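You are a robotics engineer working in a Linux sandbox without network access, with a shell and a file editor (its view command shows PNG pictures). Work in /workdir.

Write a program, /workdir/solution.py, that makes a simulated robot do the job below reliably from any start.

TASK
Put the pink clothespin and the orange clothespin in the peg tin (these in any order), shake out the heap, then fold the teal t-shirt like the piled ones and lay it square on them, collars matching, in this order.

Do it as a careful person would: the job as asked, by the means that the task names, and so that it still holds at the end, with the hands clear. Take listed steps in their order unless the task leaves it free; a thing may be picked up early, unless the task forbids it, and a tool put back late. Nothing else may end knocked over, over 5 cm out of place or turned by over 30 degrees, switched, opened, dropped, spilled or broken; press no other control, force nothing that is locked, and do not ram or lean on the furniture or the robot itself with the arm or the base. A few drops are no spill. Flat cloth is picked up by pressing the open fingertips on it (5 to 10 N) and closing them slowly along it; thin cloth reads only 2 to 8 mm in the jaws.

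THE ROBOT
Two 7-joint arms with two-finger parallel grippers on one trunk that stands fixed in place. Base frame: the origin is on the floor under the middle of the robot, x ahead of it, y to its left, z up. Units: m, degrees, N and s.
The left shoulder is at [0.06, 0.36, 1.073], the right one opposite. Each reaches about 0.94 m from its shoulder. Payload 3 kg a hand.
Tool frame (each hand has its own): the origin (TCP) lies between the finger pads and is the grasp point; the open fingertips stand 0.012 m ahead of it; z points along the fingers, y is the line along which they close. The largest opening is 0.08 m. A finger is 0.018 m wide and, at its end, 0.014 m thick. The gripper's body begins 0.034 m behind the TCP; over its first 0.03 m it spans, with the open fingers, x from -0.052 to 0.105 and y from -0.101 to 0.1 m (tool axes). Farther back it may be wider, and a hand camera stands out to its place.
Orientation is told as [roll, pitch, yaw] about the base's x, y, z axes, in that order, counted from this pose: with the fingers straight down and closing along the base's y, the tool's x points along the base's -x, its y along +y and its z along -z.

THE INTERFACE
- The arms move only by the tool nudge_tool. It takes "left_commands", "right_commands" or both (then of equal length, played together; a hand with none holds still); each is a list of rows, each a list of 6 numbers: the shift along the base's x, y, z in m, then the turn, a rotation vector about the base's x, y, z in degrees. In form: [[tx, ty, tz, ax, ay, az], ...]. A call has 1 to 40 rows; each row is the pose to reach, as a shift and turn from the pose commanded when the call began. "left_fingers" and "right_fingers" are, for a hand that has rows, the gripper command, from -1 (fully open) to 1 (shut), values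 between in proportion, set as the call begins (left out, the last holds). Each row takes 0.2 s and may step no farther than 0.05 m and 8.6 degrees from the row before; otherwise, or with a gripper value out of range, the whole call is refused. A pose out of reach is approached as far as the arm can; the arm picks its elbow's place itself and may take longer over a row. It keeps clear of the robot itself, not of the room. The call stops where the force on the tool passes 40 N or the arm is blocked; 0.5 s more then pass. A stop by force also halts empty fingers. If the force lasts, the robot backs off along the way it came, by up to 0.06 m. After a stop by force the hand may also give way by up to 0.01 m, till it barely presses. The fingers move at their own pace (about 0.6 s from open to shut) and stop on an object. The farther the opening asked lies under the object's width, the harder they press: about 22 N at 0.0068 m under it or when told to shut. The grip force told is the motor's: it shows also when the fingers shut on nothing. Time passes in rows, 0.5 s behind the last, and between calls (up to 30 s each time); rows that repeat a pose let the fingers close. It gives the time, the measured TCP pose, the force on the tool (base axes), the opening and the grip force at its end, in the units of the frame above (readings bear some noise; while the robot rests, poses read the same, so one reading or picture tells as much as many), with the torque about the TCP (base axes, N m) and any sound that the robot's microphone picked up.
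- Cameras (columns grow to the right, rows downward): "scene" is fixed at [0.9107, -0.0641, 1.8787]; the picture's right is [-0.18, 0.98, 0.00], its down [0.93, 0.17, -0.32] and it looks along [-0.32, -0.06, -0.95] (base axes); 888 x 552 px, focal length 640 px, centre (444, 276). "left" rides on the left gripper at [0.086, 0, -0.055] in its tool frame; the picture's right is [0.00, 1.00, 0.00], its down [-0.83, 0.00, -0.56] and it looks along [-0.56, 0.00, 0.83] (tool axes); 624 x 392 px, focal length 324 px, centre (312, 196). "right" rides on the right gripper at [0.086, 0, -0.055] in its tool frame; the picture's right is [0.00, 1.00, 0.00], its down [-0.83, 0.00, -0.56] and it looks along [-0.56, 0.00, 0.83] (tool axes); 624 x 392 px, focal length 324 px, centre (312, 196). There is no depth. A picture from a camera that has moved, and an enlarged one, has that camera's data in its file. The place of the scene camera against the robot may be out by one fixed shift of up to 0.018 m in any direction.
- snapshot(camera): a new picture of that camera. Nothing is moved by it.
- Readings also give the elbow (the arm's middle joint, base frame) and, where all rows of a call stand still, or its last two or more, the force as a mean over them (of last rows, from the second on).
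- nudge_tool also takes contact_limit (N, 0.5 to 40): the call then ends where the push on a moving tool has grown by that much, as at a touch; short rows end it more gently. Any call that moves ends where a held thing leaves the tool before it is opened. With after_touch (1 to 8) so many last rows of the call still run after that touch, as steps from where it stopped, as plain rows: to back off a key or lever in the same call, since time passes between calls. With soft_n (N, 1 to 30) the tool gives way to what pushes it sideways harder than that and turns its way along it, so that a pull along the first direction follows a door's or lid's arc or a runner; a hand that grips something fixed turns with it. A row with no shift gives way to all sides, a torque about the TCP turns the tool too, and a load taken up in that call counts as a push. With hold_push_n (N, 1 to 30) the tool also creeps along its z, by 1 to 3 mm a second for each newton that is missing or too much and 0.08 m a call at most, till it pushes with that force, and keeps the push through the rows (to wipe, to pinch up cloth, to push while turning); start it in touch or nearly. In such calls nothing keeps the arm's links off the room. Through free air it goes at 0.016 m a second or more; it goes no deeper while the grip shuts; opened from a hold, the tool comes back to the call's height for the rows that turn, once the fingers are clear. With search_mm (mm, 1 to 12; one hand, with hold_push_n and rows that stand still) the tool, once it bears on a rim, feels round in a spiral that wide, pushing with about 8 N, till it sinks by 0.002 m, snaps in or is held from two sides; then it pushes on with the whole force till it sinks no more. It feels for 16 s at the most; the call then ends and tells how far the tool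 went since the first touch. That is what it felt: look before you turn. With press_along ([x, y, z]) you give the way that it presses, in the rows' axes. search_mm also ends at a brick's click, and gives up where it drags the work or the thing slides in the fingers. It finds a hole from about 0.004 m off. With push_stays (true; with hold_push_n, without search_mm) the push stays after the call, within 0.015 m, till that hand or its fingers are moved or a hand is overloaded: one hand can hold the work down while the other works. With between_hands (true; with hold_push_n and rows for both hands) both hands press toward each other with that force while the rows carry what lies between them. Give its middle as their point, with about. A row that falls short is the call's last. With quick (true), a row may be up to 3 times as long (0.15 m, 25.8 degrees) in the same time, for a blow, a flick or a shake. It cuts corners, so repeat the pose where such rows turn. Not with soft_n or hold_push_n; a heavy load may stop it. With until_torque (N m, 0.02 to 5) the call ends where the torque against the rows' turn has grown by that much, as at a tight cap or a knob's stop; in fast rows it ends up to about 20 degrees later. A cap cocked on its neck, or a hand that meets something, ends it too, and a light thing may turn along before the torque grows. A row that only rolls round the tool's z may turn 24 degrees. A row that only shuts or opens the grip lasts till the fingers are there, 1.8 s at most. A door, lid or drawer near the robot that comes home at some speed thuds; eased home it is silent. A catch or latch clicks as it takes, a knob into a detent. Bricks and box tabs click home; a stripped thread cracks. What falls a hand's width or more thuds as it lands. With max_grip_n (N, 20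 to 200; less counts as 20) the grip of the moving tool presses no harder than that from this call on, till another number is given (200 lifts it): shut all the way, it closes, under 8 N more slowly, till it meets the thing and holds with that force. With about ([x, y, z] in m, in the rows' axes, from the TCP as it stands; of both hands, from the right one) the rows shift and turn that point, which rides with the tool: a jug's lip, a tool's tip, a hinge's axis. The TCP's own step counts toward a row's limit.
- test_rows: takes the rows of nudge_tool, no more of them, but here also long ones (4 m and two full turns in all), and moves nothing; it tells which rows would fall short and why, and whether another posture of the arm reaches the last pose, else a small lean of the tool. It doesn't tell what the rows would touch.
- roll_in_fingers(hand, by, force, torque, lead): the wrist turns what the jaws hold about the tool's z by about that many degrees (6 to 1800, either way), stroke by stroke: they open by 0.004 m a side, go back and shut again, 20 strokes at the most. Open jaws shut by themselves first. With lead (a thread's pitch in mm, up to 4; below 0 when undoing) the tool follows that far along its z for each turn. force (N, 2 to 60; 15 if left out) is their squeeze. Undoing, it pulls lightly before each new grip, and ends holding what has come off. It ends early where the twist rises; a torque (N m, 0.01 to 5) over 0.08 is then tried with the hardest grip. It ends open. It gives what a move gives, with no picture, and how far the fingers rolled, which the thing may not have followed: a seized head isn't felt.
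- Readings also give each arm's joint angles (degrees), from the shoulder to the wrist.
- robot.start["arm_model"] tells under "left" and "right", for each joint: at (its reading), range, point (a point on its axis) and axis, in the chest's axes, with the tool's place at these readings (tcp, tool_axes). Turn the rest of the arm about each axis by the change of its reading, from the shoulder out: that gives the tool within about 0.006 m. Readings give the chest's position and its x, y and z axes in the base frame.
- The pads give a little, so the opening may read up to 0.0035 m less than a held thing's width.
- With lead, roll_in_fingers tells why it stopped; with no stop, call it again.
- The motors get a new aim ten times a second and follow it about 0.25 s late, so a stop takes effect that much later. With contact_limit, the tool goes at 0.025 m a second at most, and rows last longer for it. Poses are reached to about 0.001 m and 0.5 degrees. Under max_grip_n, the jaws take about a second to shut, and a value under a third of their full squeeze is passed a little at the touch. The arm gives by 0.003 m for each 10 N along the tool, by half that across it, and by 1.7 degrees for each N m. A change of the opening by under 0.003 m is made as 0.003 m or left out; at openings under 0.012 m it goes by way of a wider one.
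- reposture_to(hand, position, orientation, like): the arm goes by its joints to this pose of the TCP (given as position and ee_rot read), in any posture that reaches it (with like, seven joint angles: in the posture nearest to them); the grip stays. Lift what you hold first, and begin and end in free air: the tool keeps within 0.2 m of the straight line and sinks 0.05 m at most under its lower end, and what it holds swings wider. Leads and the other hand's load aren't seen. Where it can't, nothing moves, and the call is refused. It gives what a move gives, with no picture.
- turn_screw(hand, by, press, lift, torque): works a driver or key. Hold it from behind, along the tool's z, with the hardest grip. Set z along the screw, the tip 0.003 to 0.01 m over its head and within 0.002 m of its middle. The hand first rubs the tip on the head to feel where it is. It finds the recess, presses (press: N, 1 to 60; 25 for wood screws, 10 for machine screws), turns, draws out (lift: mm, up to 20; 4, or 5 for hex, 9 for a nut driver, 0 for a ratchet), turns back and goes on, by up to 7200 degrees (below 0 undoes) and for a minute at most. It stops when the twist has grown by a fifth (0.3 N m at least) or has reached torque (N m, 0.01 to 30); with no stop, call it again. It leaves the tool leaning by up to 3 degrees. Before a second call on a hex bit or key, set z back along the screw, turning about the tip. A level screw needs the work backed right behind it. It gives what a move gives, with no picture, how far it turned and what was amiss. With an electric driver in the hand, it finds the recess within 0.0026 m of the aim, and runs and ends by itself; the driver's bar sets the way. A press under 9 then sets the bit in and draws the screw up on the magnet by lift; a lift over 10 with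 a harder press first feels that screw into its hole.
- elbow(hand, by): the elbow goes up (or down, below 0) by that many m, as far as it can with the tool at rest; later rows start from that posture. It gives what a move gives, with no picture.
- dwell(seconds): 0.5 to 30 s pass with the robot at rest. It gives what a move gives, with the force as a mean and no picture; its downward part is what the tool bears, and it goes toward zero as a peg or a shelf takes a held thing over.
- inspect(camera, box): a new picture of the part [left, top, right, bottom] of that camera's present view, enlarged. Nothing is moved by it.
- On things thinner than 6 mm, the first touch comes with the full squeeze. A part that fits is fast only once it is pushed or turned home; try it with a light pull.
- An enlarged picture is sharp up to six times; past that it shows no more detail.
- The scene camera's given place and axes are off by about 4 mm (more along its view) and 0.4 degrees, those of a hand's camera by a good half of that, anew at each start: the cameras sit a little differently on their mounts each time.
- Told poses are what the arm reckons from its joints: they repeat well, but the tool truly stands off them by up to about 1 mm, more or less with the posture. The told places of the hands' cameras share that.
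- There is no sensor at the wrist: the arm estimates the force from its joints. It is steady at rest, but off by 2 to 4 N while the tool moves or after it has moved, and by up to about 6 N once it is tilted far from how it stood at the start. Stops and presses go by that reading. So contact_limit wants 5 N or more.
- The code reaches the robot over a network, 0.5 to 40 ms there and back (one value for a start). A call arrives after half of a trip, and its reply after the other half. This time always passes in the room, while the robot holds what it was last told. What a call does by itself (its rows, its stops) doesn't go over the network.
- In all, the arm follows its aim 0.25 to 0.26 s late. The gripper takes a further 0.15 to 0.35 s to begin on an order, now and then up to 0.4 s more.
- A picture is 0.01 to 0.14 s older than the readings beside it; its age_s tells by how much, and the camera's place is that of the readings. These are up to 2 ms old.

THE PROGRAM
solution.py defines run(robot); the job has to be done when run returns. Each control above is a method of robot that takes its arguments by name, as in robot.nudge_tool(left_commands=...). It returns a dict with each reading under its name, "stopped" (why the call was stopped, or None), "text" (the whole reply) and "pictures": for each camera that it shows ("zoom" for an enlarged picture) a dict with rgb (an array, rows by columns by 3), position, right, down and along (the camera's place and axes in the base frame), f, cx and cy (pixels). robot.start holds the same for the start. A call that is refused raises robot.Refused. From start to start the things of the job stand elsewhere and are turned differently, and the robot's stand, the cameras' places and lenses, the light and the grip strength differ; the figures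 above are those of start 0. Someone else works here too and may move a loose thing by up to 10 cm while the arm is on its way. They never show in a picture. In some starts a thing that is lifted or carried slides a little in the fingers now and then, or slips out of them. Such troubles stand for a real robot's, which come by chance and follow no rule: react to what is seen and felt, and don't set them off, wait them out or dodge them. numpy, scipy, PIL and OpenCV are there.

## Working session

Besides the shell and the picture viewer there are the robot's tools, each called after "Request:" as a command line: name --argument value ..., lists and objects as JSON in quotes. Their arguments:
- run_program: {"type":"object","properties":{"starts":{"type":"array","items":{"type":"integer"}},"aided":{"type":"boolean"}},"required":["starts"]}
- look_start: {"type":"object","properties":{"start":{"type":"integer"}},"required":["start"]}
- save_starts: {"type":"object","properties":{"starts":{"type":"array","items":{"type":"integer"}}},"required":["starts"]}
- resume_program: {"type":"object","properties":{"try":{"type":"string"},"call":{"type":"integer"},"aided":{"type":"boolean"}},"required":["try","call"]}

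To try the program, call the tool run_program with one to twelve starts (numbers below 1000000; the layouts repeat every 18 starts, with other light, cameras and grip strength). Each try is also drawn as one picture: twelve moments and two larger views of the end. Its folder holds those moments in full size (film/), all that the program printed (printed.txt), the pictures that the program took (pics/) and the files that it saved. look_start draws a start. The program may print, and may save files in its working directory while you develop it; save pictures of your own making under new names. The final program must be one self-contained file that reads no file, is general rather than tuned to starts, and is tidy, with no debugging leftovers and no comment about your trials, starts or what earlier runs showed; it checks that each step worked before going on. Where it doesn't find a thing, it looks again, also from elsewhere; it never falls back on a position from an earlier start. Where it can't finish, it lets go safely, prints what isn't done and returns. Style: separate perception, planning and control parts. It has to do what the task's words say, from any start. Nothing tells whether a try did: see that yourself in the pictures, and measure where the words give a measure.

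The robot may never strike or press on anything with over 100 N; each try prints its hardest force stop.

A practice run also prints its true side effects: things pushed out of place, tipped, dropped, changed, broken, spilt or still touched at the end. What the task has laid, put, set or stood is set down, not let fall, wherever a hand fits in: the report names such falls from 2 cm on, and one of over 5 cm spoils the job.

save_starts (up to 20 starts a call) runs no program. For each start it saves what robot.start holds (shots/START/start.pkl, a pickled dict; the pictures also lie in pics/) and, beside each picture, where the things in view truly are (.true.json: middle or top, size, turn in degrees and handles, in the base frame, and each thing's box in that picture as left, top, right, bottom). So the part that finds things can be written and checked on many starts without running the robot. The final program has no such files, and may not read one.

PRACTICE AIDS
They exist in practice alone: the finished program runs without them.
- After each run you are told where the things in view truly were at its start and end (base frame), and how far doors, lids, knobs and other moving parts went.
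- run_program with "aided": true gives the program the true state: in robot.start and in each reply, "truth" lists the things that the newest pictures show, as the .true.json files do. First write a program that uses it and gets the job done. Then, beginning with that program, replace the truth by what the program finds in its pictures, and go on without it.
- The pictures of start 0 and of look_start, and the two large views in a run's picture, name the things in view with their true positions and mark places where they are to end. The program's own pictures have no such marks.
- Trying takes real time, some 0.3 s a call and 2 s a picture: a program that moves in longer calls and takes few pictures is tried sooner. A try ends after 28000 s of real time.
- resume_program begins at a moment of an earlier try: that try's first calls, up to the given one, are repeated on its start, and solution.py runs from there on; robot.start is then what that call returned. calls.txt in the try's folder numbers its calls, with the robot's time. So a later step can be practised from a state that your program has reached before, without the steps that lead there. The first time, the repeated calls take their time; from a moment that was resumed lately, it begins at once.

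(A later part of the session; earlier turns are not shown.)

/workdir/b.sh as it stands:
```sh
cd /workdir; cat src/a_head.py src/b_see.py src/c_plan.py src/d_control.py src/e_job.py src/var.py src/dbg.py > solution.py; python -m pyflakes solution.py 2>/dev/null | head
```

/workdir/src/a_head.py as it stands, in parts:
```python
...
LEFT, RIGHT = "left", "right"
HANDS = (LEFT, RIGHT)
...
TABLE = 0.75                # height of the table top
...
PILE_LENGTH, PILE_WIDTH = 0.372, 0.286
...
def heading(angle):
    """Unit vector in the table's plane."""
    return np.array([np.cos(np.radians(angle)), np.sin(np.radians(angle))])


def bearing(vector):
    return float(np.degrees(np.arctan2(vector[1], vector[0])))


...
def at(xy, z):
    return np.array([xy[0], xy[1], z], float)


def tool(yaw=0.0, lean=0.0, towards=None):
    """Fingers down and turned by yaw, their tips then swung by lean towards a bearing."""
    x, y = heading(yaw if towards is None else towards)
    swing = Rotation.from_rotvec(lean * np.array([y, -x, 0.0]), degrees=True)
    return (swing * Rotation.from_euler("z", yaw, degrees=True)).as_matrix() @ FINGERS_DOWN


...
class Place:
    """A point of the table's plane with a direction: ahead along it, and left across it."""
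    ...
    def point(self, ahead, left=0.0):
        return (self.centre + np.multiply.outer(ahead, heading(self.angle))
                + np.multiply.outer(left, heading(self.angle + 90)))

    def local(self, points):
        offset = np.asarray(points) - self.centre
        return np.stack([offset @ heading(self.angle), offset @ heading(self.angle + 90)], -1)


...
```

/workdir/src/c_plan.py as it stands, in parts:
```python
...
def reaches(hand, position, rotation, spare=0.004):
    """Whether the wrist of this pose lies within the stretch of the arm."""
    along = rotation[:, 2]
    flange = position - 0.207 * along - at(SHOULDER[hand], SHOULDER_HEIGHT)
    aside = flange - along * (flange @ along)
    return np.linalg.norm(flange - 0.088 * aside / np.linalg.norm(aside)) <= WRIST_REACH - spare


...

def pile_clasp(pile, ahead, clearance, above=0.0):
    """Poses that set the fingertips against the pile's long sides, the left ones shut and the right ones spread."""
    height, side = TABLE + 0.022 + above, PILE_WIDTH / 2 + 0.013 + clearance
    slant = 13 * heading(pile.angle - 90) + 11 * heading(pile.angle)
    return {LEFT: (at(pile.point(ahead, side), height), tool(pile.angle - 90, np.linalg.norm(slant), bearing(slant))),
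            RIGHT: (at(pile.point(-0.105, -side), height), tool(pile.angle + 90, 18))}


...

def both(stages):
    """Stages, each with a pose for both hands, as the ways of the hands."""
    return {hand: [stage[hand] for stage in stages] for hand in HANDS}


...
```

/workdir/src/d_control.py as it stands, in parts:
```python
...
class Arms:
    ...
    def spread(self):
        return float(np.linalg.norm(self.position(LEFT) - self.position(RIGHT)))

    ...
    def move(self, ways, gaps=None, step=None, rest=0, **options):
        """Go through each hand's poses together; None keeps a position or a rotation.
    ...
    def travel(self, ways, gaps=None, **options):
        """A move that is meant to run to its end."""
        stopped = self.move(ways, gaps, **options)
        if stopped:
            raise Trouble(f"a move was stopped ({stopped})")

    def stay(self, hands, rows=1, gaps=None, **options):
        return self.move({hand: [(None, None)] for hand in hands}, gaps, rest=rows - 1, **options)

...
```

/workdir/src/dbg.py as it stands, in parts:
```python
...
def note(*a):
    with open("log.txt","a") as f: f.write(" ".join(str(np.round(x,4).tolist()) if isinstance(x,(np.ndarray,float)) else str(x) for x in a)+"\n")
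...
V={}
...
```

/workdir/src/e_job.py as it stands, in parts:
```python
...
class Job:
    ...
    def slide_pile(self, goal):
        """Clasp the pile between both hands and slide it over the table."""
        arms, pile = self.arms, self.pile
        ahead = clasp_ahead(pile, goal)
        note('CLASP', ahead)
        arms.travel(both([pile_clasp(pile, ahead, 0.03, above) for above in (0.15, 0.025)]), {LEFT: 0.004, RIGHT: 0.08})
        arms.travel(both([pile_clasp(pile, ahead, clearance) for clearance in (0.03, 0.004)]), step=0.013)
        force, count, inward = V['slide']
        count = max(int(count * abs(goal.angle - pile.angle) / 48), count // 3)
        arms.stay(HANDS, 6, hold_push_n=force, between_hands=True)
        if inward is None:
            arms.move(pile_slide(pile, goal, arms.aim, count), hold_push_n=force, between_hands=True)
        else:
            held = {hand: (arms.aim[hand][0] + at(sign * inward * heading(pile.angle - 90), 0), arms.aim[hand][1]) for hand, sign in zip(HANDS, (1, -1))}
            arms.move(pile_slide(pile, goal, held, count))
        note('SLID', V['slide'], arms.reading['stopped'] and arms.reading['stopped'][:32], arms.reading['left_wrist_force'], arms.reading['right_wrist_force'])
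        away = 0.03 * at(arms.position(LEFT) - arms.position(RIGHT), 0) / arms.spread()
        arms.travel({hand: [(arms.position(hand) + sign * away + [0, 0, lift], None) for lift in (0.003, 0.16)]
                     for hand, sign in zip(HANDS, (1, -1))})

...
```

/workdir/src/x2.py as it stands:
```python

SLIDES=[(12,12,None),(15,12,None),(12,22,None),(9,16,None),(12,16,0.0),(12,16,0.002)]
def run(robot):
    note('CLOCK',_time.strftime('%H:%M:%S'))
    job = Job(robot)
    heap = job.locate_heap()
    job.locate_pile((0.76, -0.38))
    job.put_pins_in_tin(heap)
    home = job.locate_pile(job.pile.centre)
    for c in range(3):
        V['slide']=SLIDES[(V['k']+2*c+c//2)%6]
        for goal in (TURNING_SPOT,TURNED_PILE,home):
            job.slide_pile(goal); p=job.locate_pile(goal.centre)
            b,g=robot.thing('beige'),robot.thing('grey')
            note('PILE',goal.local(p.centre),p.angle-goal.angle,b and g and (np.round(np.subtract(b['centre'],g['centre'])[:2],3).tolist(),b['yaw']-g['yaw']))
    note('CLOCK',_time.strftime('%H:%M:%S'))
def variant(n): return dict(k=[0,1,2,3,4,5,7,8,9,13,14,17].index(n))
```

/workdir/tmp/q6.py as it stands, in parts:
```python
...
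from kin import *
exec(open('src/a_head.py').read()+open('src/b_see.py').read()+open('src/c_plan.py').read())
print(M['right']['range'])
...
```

Request:
run_program --starts '[0,1,2,3]' --aided true

```text
start 0: the program ran to its end; ended at 213 s after 145 calls; force stops 1, the hardest at 40 N; side effects: none; picture: runs/022_start0/film.png
truly, at the start (base frame, m): pink clothespin middle [0.677, -0.593, 0.758], turned -98.0 degrees; peg tin inside top [0.658, 0.321, 0.754], turned -101.0 degrees; orange clothespin middle [0.78, -0.57, 0.758], turned -90.0 degrees; teal t-shirt middle [0.724, 0.005, 0.791], its own corners (two of the hem, then the upper outer ends) [[0.629, -0.008, 0.759], [0.732, 0.027, 0.751], [0.638, -0.102, 0.758], [0.649, 0.069, 0.751]], the middle of its top edge [0.83, -0.029, 0.754], 12% lying open; folded beige t-shirt middle [0.765, -0.399, 0.779], turned -87.0 degrees
truly, at the end (base frame, m): pink clothespin middle [0.657, 0.339, 0.762], turned -99.0 degrees; peg tin inside top [0.658, 0.321, 0.754], turned -101.0 degrees; orange clothespin middle [0.654, 0.297, 0.762], turned -98.0 degrees; teal t-shirt middle [0.724, 0.005, 0.791], its own corners (two of the hem, then the upper outer ends) [[0.629, -0.008, 0.759], [0.732, 0.027, 0.751], [0.638, -0.102, 0.758], [0.649, 0.069, 0.751]], the middle of its top edge [0.83, -0.029, 0.754], 12% lying open; folded beige t-shirt middle [0.765, -0.396, 0.779], turned -86.0 degrees; folded grey t-shirt middle [0.8, -0.388, 0.759], turned -88.0 degrees
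{'k': 0}

start 1: the program ran to its end; ended at 195 s after 136 calls; force stops 1, the hardest at 40 N; side effects: line pile was pushed out of place; picture: runs/022_start1/film.png
truly, at the start (base frame, m): pink clothespin middle [0.633, -0.588, 0.758], turned -103.0 degrees; peg tin inside top [0.631, 0.297, 0.754], turned -87.0 degrees; orange clothespin middle [0.757, -0.592, 0.758], turned -94.0 degrees; teal t-shirt middle [0.724, 0.005, 0.791], its own corners (two of the hem, then the upper outer ends) [[0.629, -0.008, 0.759], [0.732, 0.027, 0.751], [0.638, -0.102, 0.758], [0.649, 0.069, 0.751]], the middle of its top edge [0.83, -0.029, 0.754], 12% lying open; peg tin middle [0.631, 0.297, 0.767], turned -87.0 degrees; folded beige t-shirt middle [0.765, -0.399, 0.779], turned -87.0 degrees
truly, at the end (base frame, m): pink clothespin middle [0.627, 0.274, 0.762], turned -89.0 degrees; peg tin inside top [0.631, 0.297, 0.754], turned -87.0 degrees; orange clothespin middle [0.629, 0.316, 0.762], turned -86.0 degrees; teal t-shirt middle [0.724, 0.005, 0.791], its own corners (two of the hem, then the upper outer ends) [[0.629, -0.008, 0.759], [0.732, 0.027, 0.751], [0.638, -0.102, 0.758], [0.649, 0.069, 0.751]], the middle of its top edge [0.83, -0.029, 0.754], 12% lying open; folded beige t-shirt middle [0.745, -0.403, 0.779], turned -94.0 degrees; folded grey t-shirt middle [0.683, -0.449, 0.759], turned -130.0 degrees
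{'k': 1}

start 2: the program ran to its end; ended at 199 s after 134 calls; force stops 2, the hardest at 40 N; side effects: line pile was pushed out of place; picture: runs/022_start2/film.png
truly, at the start (base frame, m): pink clothespin middle [0.65, -0.58, 0.758], turned -80.0 degrees; peg tin inside top [0.659, 0.321, 0.754], turned -98.0 degrees; orange clothespin middle [0.763, -0.578, 0.758], turned -90.0 degrees; teal t-shirt middle [0.736, -0.025, 0.791], its own corners (two of the hem, then the upper outer ends) [[0.831, -0.012, 0.759], [0.728, -0.047, 0.751], [0.822, 0.082, 0.758], [0.811, -0.089, 0.751]], the middle of its top edge [0.63, 0.009, 0.754], 12% lying open; peg tin middle [0.659, 0.321, 0.767], turned -98.0 degrees
truly, at the end (base frame, m): pink clothespin middle [0.658, 0.344, 0.762], turned -99.0 degrees; peg tin inside top [0.659, 0.321, 0.754], turned -98.0 degrees; orange clothespin middle [0.655, 0.301, 0.762], turned -100.0 degrees; teal t-shirt middle [0.732, -0.028, 0.787], its own corners (two of the hem, then the upper outer ends) [[0.831, -0.012, 0.759], [0.728, -0.048, 0.751], [0.821, 0.084, 0.758], [0.812, -0.089, 0.751]], the middle of its top edge [0.63, 0.01, 0.754], 12% lying open; folded beige t-shirt middle [0.709, -0.439, 0.779], turned -116.0 degrees; folded grey t-shirt middle [0.763, -0.416, 0.759], turned -97.0 degrees
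{'k': 2}

start 3: the program ran to its end; ended at 219 s after 161 calls; force stops 4, the hardest at 40 N; side effects: line pile was pushed out of place; picture: runs/022_start3/film.png
truly, at the start (base frame, m): pink clothespin middle [0.632, -0.586, 0.758], turned -86.0 degrees; peg tin inside top [0.659, 0.318, 0.754], turned -68.0 degrees; orange clothespin middle [0.747, -0.575, 0.758], turned -91.0 degrees; teal t-shirt middle [0.724, 0.005, 0.791], its own corners (two of the hem, then the upper outer ends) [[0.629, -0.008, 0.759], [0.732, 0.027, 0.751], [0.638, -0.102, 0.758], [0.649, 0.069, 0.751]], the middle of its top edge [0.83, -0.029, 0.754], 12% lying open; folded beige t-shirt middle [0.765, -0.399, 0.779], turned -87.0 degrees; folded grey t-shirt middle [0.77, -0.405, 0.759], turned -90.0 degrees; peg tin middle [0.659, 0.318, 0.767], turned -68.0 degrees
truly, at the end (base frame, m): pink clothespin middle [0.659, 0.298, 0.762], turned -68.0 degrees; peg tin inside top [0.659, 0.318, 0.754], turned -68.0 degrees; orange clothespin middle [0.652, 0.332, 0.762], turned -67.0 degrees; teal t-shirt middle [0.724, 0.005, 0.791], its own corners (two of the hem, then the upper outer ends) [[0.629, -0.008, 0.759], [0.732, 0.027, 0.751], [0.638, -0.102, 0.758], [0.649, 0.069, 0.751]], the middle of its top edge [0.83, -0.029, 0.754], 12% lying open; folded beige t-shirt middle [0.689, -0.436, 0.779], turned -123.0 degrees; folded grey t-shirt middle [0.691, -0.431, 0.759], turned -123.0 degrees
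{'k': 3}
Trying again: the pink pin is no longer where it was
```

Request:
run_program --starts '[4,5]' --aided true

```text
start 4: the program ran to its end; ended at 203 s after 148 calls; force stops 3, the hardest at 40 N; side effects: line pile was pushed out of place; picture: runs/023_start4/film.png
truly, at the start (base frame, m): pink clothespin middle [0.643, -0.592, 0.758], turned -82.0 degrees; peg tin inside top [0.682, 0.314, 0.754], turned -106.0 degrees; orange clothespin middle [0.74, -0.591, 0.758], turned -93.0 degrees; teal t-shirt middle [0.736, -0.025, 0.791], its own corners (two of the hem, then the upper outer ends) [[0.831, -0.012, 0.759], [0.728, -0.047, 0.751], [0.822, 0.082, 0.758], [0.811, -0.089, 0.751]], the middle of its top edge [0.63, 0.009, 0.754], 12% lying open; folded beige t-shirt middle [0.76, -0.366, 0.779], turned -88.0 degrees; folded grey t-shirt middle [0.766, -0.373, 0.759], turned -91.0 degrees
truly, at the end (base frame, m): pink clothespin middle [0.683, 0.333, 0.762], turned -103.0 degrees; peg tin inside top [0.682, 0.314, 0.754], turned -106.0 degrees; orange clothespin middle [0.676, 0.29, 0.762], turned -104.0 degrees; teal t-shirt middle [0.732, -0.027, 0.787], its own corners (two of the hem, then the upper outer ends) [[0.831, -0.012, 0.759], [0.728, -0.048, 0.751], [0.82, 0.084, 0.758], [0.812, -0.089, 0.751]], the middle of its top edge [0.63, 0.01, 0.754], 12% lying open; folded beige t-shirt middle [0.709, -0.411, 0.779], turned -111.0 degrees; folded grey t-shirt middle [0.714, -0.408, 0.759], turned -112.0 degrees
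{'k': 4}

start 5: the program ran to its end; ended at 256 s after 184 calls; force stops 2, the hardest at 40 N; side effects: none; picture: runs/023_start5/film.png
truly, at the start (base frame, m): pink clothespin middle [0.664, -0.587, 0.758], turned -85.0 degrees; peg tin inside top [0.679, 0.298, 0.754], turned -84.0 degrees; orange clothespin middle [0.772, -0.595, 0.758], turned -84.0 degrees; teal t-shirt middle [0.736, -0.025, 0.791], its own corners (two of the hem, then the upper outer ends) [[0.831, -0.012, 0.759], [0.728, -0.047, 0.751], [0.822, 0.082, 0.758], [0.811, -0.089, 0.751]], the middle of its top edge [0.63, 0.009, 0.754], 12% lying open; folded beige t-shirt middle [0.765, -0.399, 0.779], turned -87.0 degrees; folded grey t-shirt middle [0.77, -0.405, 0.759], turned -90.0 degrees; peg tin middle [0.679, 0.298, 0.767], turned -84.0 degrees
truly, at the end (base frame, m): pink clothespin middle [0.675, 0.277, 0.762], turned -85.0 degrees; peg tin inside top [0.679, 0.298, 0.754], turned -84.0 degrees; orange clothespin middle [0.673, 0.319, 0.762], turned -84.0 degrees; teal t-shirt middle [0.732, -0.027, 0.787], its own corners (two of the hem, then the upper outer ends) [[0.831, -0.012, 0.759], [0.728, -0.048, 0.751], [0.821, 0.084, 0.758], [0.812, -0.089, 0.751]], the middle of its top edge [0.63, 0.009, 0.754], 12% lying open; folded beige t-shirt middle [0.766, -0.392, 0.779], turned -84.0 degrees; folded grey t-shirt middle [0.773, -0.387, 0.759], turned -85.0 degrees
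{'k': 5}
Trying again: the pink pin was missed
```

```bash
cd /workdir; for d in runs/022_* runs/023_*; do echo "== $d $(grep CLOCK $d/log.txt | tr '\n' ' ')"; grep -E '^(SLID|PILE)' $d/log.txt | paste - - | sed -e 's/stopped in //; s/ hand):.*\[\(.*\)\] \[\(.*\)\]\tPILE/) PILE/; s/None \[.*\]\tPILE/ok PILE/; s/SLID //' | cut -c1-120; done
```

```text
== runs/022_start0 CLOCK 08:42:48 CLOCK 08:49:56 
(12, 12, None) ok PILE [0.0046, -0.0049] 1.9525 ([-0.005, 0.004], -1.0)
(12, 12, None) ok PILE [0.0018, 0.0057] 3.3665 ([-0.007, 0.001], 0.0)
(12, 12, None) row 3 (right) PILE [-0.0922, -0.0344] -41.2703 ([-0.008, 0.0], -1.0)
(12, 22, None) ok PILE [0.0206, 0.0086] 3.8879 ([-0.014, 0.006], -2.0)
(12, 22, None) ok PILE [-0.0003, 0.0007] 2.1211 ([-0.013, 0.006], -1.0)
(12, 22, None) ok PILE [0.0052, 0.0083] 3.3458 ([-0.02, -0.01], 3.0)
(12, 16, 0.002) ok PILE [0.0101, 0.0021] 2.9508 ([-0.057, 0.006], -12.0)
(12, 16, 0.002) ok PILE [0.0038, -0.0001] 1.9749 ([-0.053, 0.004], -10.0)
(12, 16, 0.002) ok PILE [0.0011, 0.0029] 1.7072 ([-0.035, -0.008], 2.0)
== runs/022_start1 CLOCK 08:42:48 CLOCK 08:48:34 
(15, 12, None) row 8 (right) PILE [0.0687, 0.0418] 24.444 ([-0.013, 0.002], -3.0)
(15, 12, None) ok PILE [0.0138, -0.0009] 2.2906 ([-0.012, -0.001], -3.0)
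(15, 12, None) ok PILE [-0.0895, -0.052] -41.7512 ([-0.008, -0.004], -1.0)
(9, 16, None) ok PILE [0.0731, -0.0049] 7.8417 ([-0.007, -0.004], -1.0)
(9, 16, None) ok PILE [0.0226, 0.0034] 3.7241 ([-0.006, -0.002], -1.0)
(9, 16, None) ok PILE [-0.0883, -0.0449] -45.652 ([-0.006, -0.002], -1.0)
(12, 12, None) ok PILE [0.0682, 0.0035] 3.6382 ([-0.006, -0.002], -1.0)
(12, 12, None) ok PILE [0.0227, 0.0032] 3.5763 ([-0.006, -0.002], -1.0)
(12, 12, None) ok PILE [-0.0186, -0.0016] -6.9965 ([0.062, 0.046], 36.0)
== runs/022_start2 CLOCK 08:42:49 CLOCK 08:53:54 
(12, 22, None) ok PILE [0.0062, -0.0037] 2.2906 ([-0.03, 0.013], -8.0)
(12, 22, None) ok PILE [0.0071, -0.0002] 2.3373 ([-0.032, 0.002], -7.0)
(12, 22, None) ok PILE [0.0047, 0.0071] 3.8551 ([-0.03, -0.022], -6.0)
(12, 16, 0.0) ok PILE [0.0087, 0.0019] 0.7639 ([-0.105, 0.001], -30.0)
(12, 16, 0.0) ok PILE [-0.0007, 0.0007] 1.7357 ([-0.081, -0.022], -30.0)
(12, 16, 0.0) row 4 (right) PILE [-0.0901, -0.0361] -40.9817 ([-0.076, -0.024], -29.0)
(15, 12, None) ok PILE [0.0055, 0.0014] 0.0 ([-0.083, -0.029], -26.0)
(15, 12, None) ok PILE [0.0015, 0.0024] 1.1458 ([-0.072, -0.027], -24.0)
(15, 12, None) row 6 (right) PILE [-0.0572, -0.0372] -28.6912 ([-0.054, -0.023], -19.0)
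== runs/022_start3 CLOCK 08:42:48 CLOCK 08:49:59 
(9, 16, None) ok PILE [0.0076, 0.0024] 1.3972 ([0.002, 0.0], 0.0)
(9, 16, None) ok PILE [-0.0042, 0.0112] 3.8141 ([0.0, -0.003], -1.0)
(9, 16, None) row 3 (right) PILE [-0.0995, -0.0223] -42.5139 ([0.0, -0.003], -1.0)
(12, 16, 0.002) ok PILE [0.0078, 0.0085] 2.8913 ([0.001, -0.003], 0.0)
(12, 16, 0.002) ok PILE [-0.0009, 0.0071] 0.0 ([0.002, -0.003], 0.0)
(12, 16, 0.002) row 4 (right) PILE [-0.087, -0.0266] -40.0944 ([-0.001, -0.004], 0.0)
(12, 22, None) ok PILE [0.0045, 0.0024] 0.9935 ([0.001, -0.003], 0.0)
(12, 22, None) ok PILE [-0.001, 0.0021] 0.5673 ([0.002, -0.002], 0.0)
(12, 22, None) row 6 (right) PILE [-0.0782, -0.0325] -35.6957 ([-0.002, -0.005], 0.0)
== runs/023_start4 CLOCK 08:55:45 CLOCK 09:09:07 
(12, 16, 0.0) ok PILE [0.006, 0.005] 1.9749 ([-0.001, 0.0], 0.0)
(12, 16, 0.0) ok PILE [-0.0023, 0.0035] 0.0 ([-0.002, 0.0], 0.0)
(12, 16, 0.0) row 4 (right) PILE [-0.0895, -0.0603] -41.8007 ([-0.002, -0.001], 0.0)
(12, 12, None) ok PILE [0.0489, 0.0287] 11.0826 ([-0.005, -0.002], 0.0)
(12, 12, None) ok PILE [0.003, 0.0045] 2.4896 ([-0.002, 0.001], 1.0)
(12, 12, None) row 2 (right) PILE [-0.0937, -0.0627] -42.5599 ([-0.002, 0.001], 0.0)
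(9, 16, None) ok PILE [0.0111, 0.0086] 2.3373 ([-0.001, 0.0], 1.0)
(9, 16, None) ok PILE [-0.0098, 0.0111] 4.6355 ([-0.001, 0.0], 1.0)
(9, 16, None) row 8 (right) PILE [-0.0522, -0.04] -23.5936 ([-0.005, -0.003], 1.0)
== runs/023_start5 CLOCK 08:55:45 CLOCK 09:09:36 
(12, 16, 0.002) ok PILE [0.0079, 0.0006] 1.5482 ([0.002, 0.0], 0.0)
(12, 16, 0.002) ok PILE [-0.0009, 0.0014] 0.0 ([0.002, 0.0], 0.0)
(12, 16, 0.002) row 3 (right) PILE [-0.1022, -0.0309] -44.9381 ([0.001, -0.001], 0.0)
(15, 12, None) ok PILE [0.0026, 0.0] 0.0 ([0.002, -0.001], 1.0)
(15, 12, None) ok PILE [-0.0018, 0.0013] 1.3639 ([0.001, 0.0], 0.0)
(15, 12, None) row 5 (right) PILE [-0.07, -0.0365] -31.2223 ([-0.003, -0.004], 0.0)
(12, 16, 0.0) ok PILE [0.0035, 0.0027] 1.3972 ([0.001, -0.002], 1.0)
(12, 16, 0.0) ok PILE [0.0003, -0.0005] 0.8185 ([0.002, 0.0], 1.0)
(12, 16, 0.0) ok PILE [0.0016, 0.0063] 3.1335 ([-0.007, -0.005], 1.0)
```

```bash
cd /workdir && python - <<'E'
s=open('src/c_plan.py').read()
i=s.index('def pile_clasp'); j=s.index('def both')
s=s[:i]+'''def pile_clasp(pile, ahead, lean, clearance, above=0.0):
    """Poses that set the fingertips against the pile's long sides, the left ones shut and the right ones spread."""
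    height, side = TABLE + V['height'] + above, PILE_WIDTH / 2 + 0.013 + clearance
    slant = V['in'][0] * heading(pile.angle - 90) + lean * heading(pile.angle)
    return {LEFT: (at(pile.point(ahead, side), height), tool(pile.angle - 90, np.linalg.norm(slant), bearing(slant))),
            RIGHT: (at(pile.point(-0.105, -side), height), tool(pile.angle + 90, V['in'][1]))}


def clasp_in_reach(start, goal):
    """Where along the pile, and with what lean, the left hand can clasp it and still reach in both places."""
    choices = ([(ahead, 11) for ahead in np.arange(-0.10, -0.162, -0.005)]
               + [(-0.165, lean) for lean in range(11, V['most'] + 1)])
    return next((choice for choice in choices
                 if all(reaches(LEFT, *pile_clasp(pile, *choice, 0.0)[LEFT]) for pile in (start, goal))), choices[-1])


def pile_slide(start, goal, held):
    """The ways of the hands that slide the pile from one place to another, its held end raised a little."""
    pivot, ways = (-0.15, 0.16), {hand: [] for hand in held}
    shares = np.linspace(0, 1, 6 + int(abs(goal.angle - start.angle) / 4.5))
    for share, lift in [(share, V['lift']) for share in shares] + [(1.0, 0.0)]:
        pile = Place(np.zeros(2), start.angle + share * (goal.angle - start.angle))
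        pile.centre = (1 - share) * start.point(*pivot) + share * goal.point(*pivot) - pile.point(*pivot)
        turn = Rotation.from_euler("z", pile.angle - start.angle, degrees=True).as_matrix()
        for hand, (position, rotation) in held.items():
            ways[hand].append((at(pile.point(*start.local(position[:2])), position[2] + lift), turn @ rotation))
    return ways


'''+s[j:]
open('src/c_plan.py','w').write(s)
s=open('src/e_job.py').read()
i=s.index("        ahead = clasp_ahead"); j=s.index("        away = 0.03 * at(")
s=s[:i]+'''        clasp = clasp_in_reach(pile, goal)
        arms.travel(both([pile_clasp(pile, *clasp, 0.03, above) for above in (0.12, 0.025)]), {LEFT: 0.004, RIGHT: 0.08})
        arms.travel(both([pile_clasp(pile, *clasp, clearance) for clearance in (0.03, 0.004)]), step=0.013)
        arms.stay(HANDS, 6, hold_push_n=14, between_hands=True)
        arms.move(pile_slide(pile, goal, arms.aim), hold_push_n=14, between_hands=True)
        note('SLID', np.array(clasp), arms.reading['stopped'] and arms.reading['stopped'][11:25], arms.position(LEFT)[2], arms.position(RIGHT)[2])
'''+s[j:]
open('src/e_job.py','w').write(s)
s=open('src/x2.py').read()
s=s.replace("        V['slide']=SLIDES[(V['k']+2*c+c//2)%6]\n","")
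s=s[:s.index('def variant')]+'''def variant(n):
    k=[0,1,2,3,4,5,7,8,9,13,14,17].index(n)%4
    return {'in':[(13,18),(11,18),(5,6),(5,6)][k],'most':[13,14,20,20][k],'height':[0.022,0.020,0.020,0.020][k],'lift':[0.005,0.012,0.005,0.0][k]}
'''
s=s.replace("for c in range(3):","for c in range(2):")
open('src/x2.py','w').write(s)
E
cat src/a_head.py src/b_see.py src/c_plan.py src/d_control.py src/e_job.py src/x2.py src/dbg.py > solution.py; python mock2.py 0 | tail -5 | cut -c1-200; python mock2.py 2 | tail -3| cut -c1-200; grep SLID tmp/log.txt; python fin.py '021_*' 'look_from.*search' right -1 0.0014 5
```

```text
call 73 slide_pile:796 run:1025 right short 0.000 dq 29 [ 0.418 -0.469  0.932] [ 11. -21. -34. 165.  11.  27. -77.]
call 75 slide_pile:790 run:1025 right short 0.000 dq 36 [ 0.42  -0.465  0.797] [  36.   17.  -46.  154.   86.   27. -135.]
call 79 slide_pile:796 run:1025 right short 0.000 dq 33 [ 0.454 -0.504  0.932] [ 27. -16. -53. 156.   9.  28. -78.]
call 81 slide_pile:790 run:1025 right short 0.000 dq 38 [ 0.452 -0.497  0.797] [  36.   24.  -51.  147.   82.   34. -133.]
time 130.4 {'put_pins_in_tin': 2, 'slide_pile': 59}
call 79 slide_pile:796 run:1025 right short 0.000 dq 38 [ 0.454 -0.504  0.93 ] [-85. -20.  67. 151.  38.  41. -94.]
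call 81 slide_pile:790 run:1025 right short 0.000 dq 39 [ 0.452 -0.497  0.795] [-146.  -23.  136.  148.   63.   23. -113.]
time 128.40000000000003 {'put_pins_in_tin': 3, 'slide_pile': 56}
SLID [-0.12, 11.0] None 0.7692 0.7699
SLID [-0.165, 11.0] None 0.77 0.77
SLID [-0.165, 11.0] None 0.77 0.77
SLID [-0.12, 11.0] None 0.77 0.77
SLID [-0.165, 11.0] None 0.77 0.7699
SLID [-0.165, 11.0] None 0.77 0.7701
```

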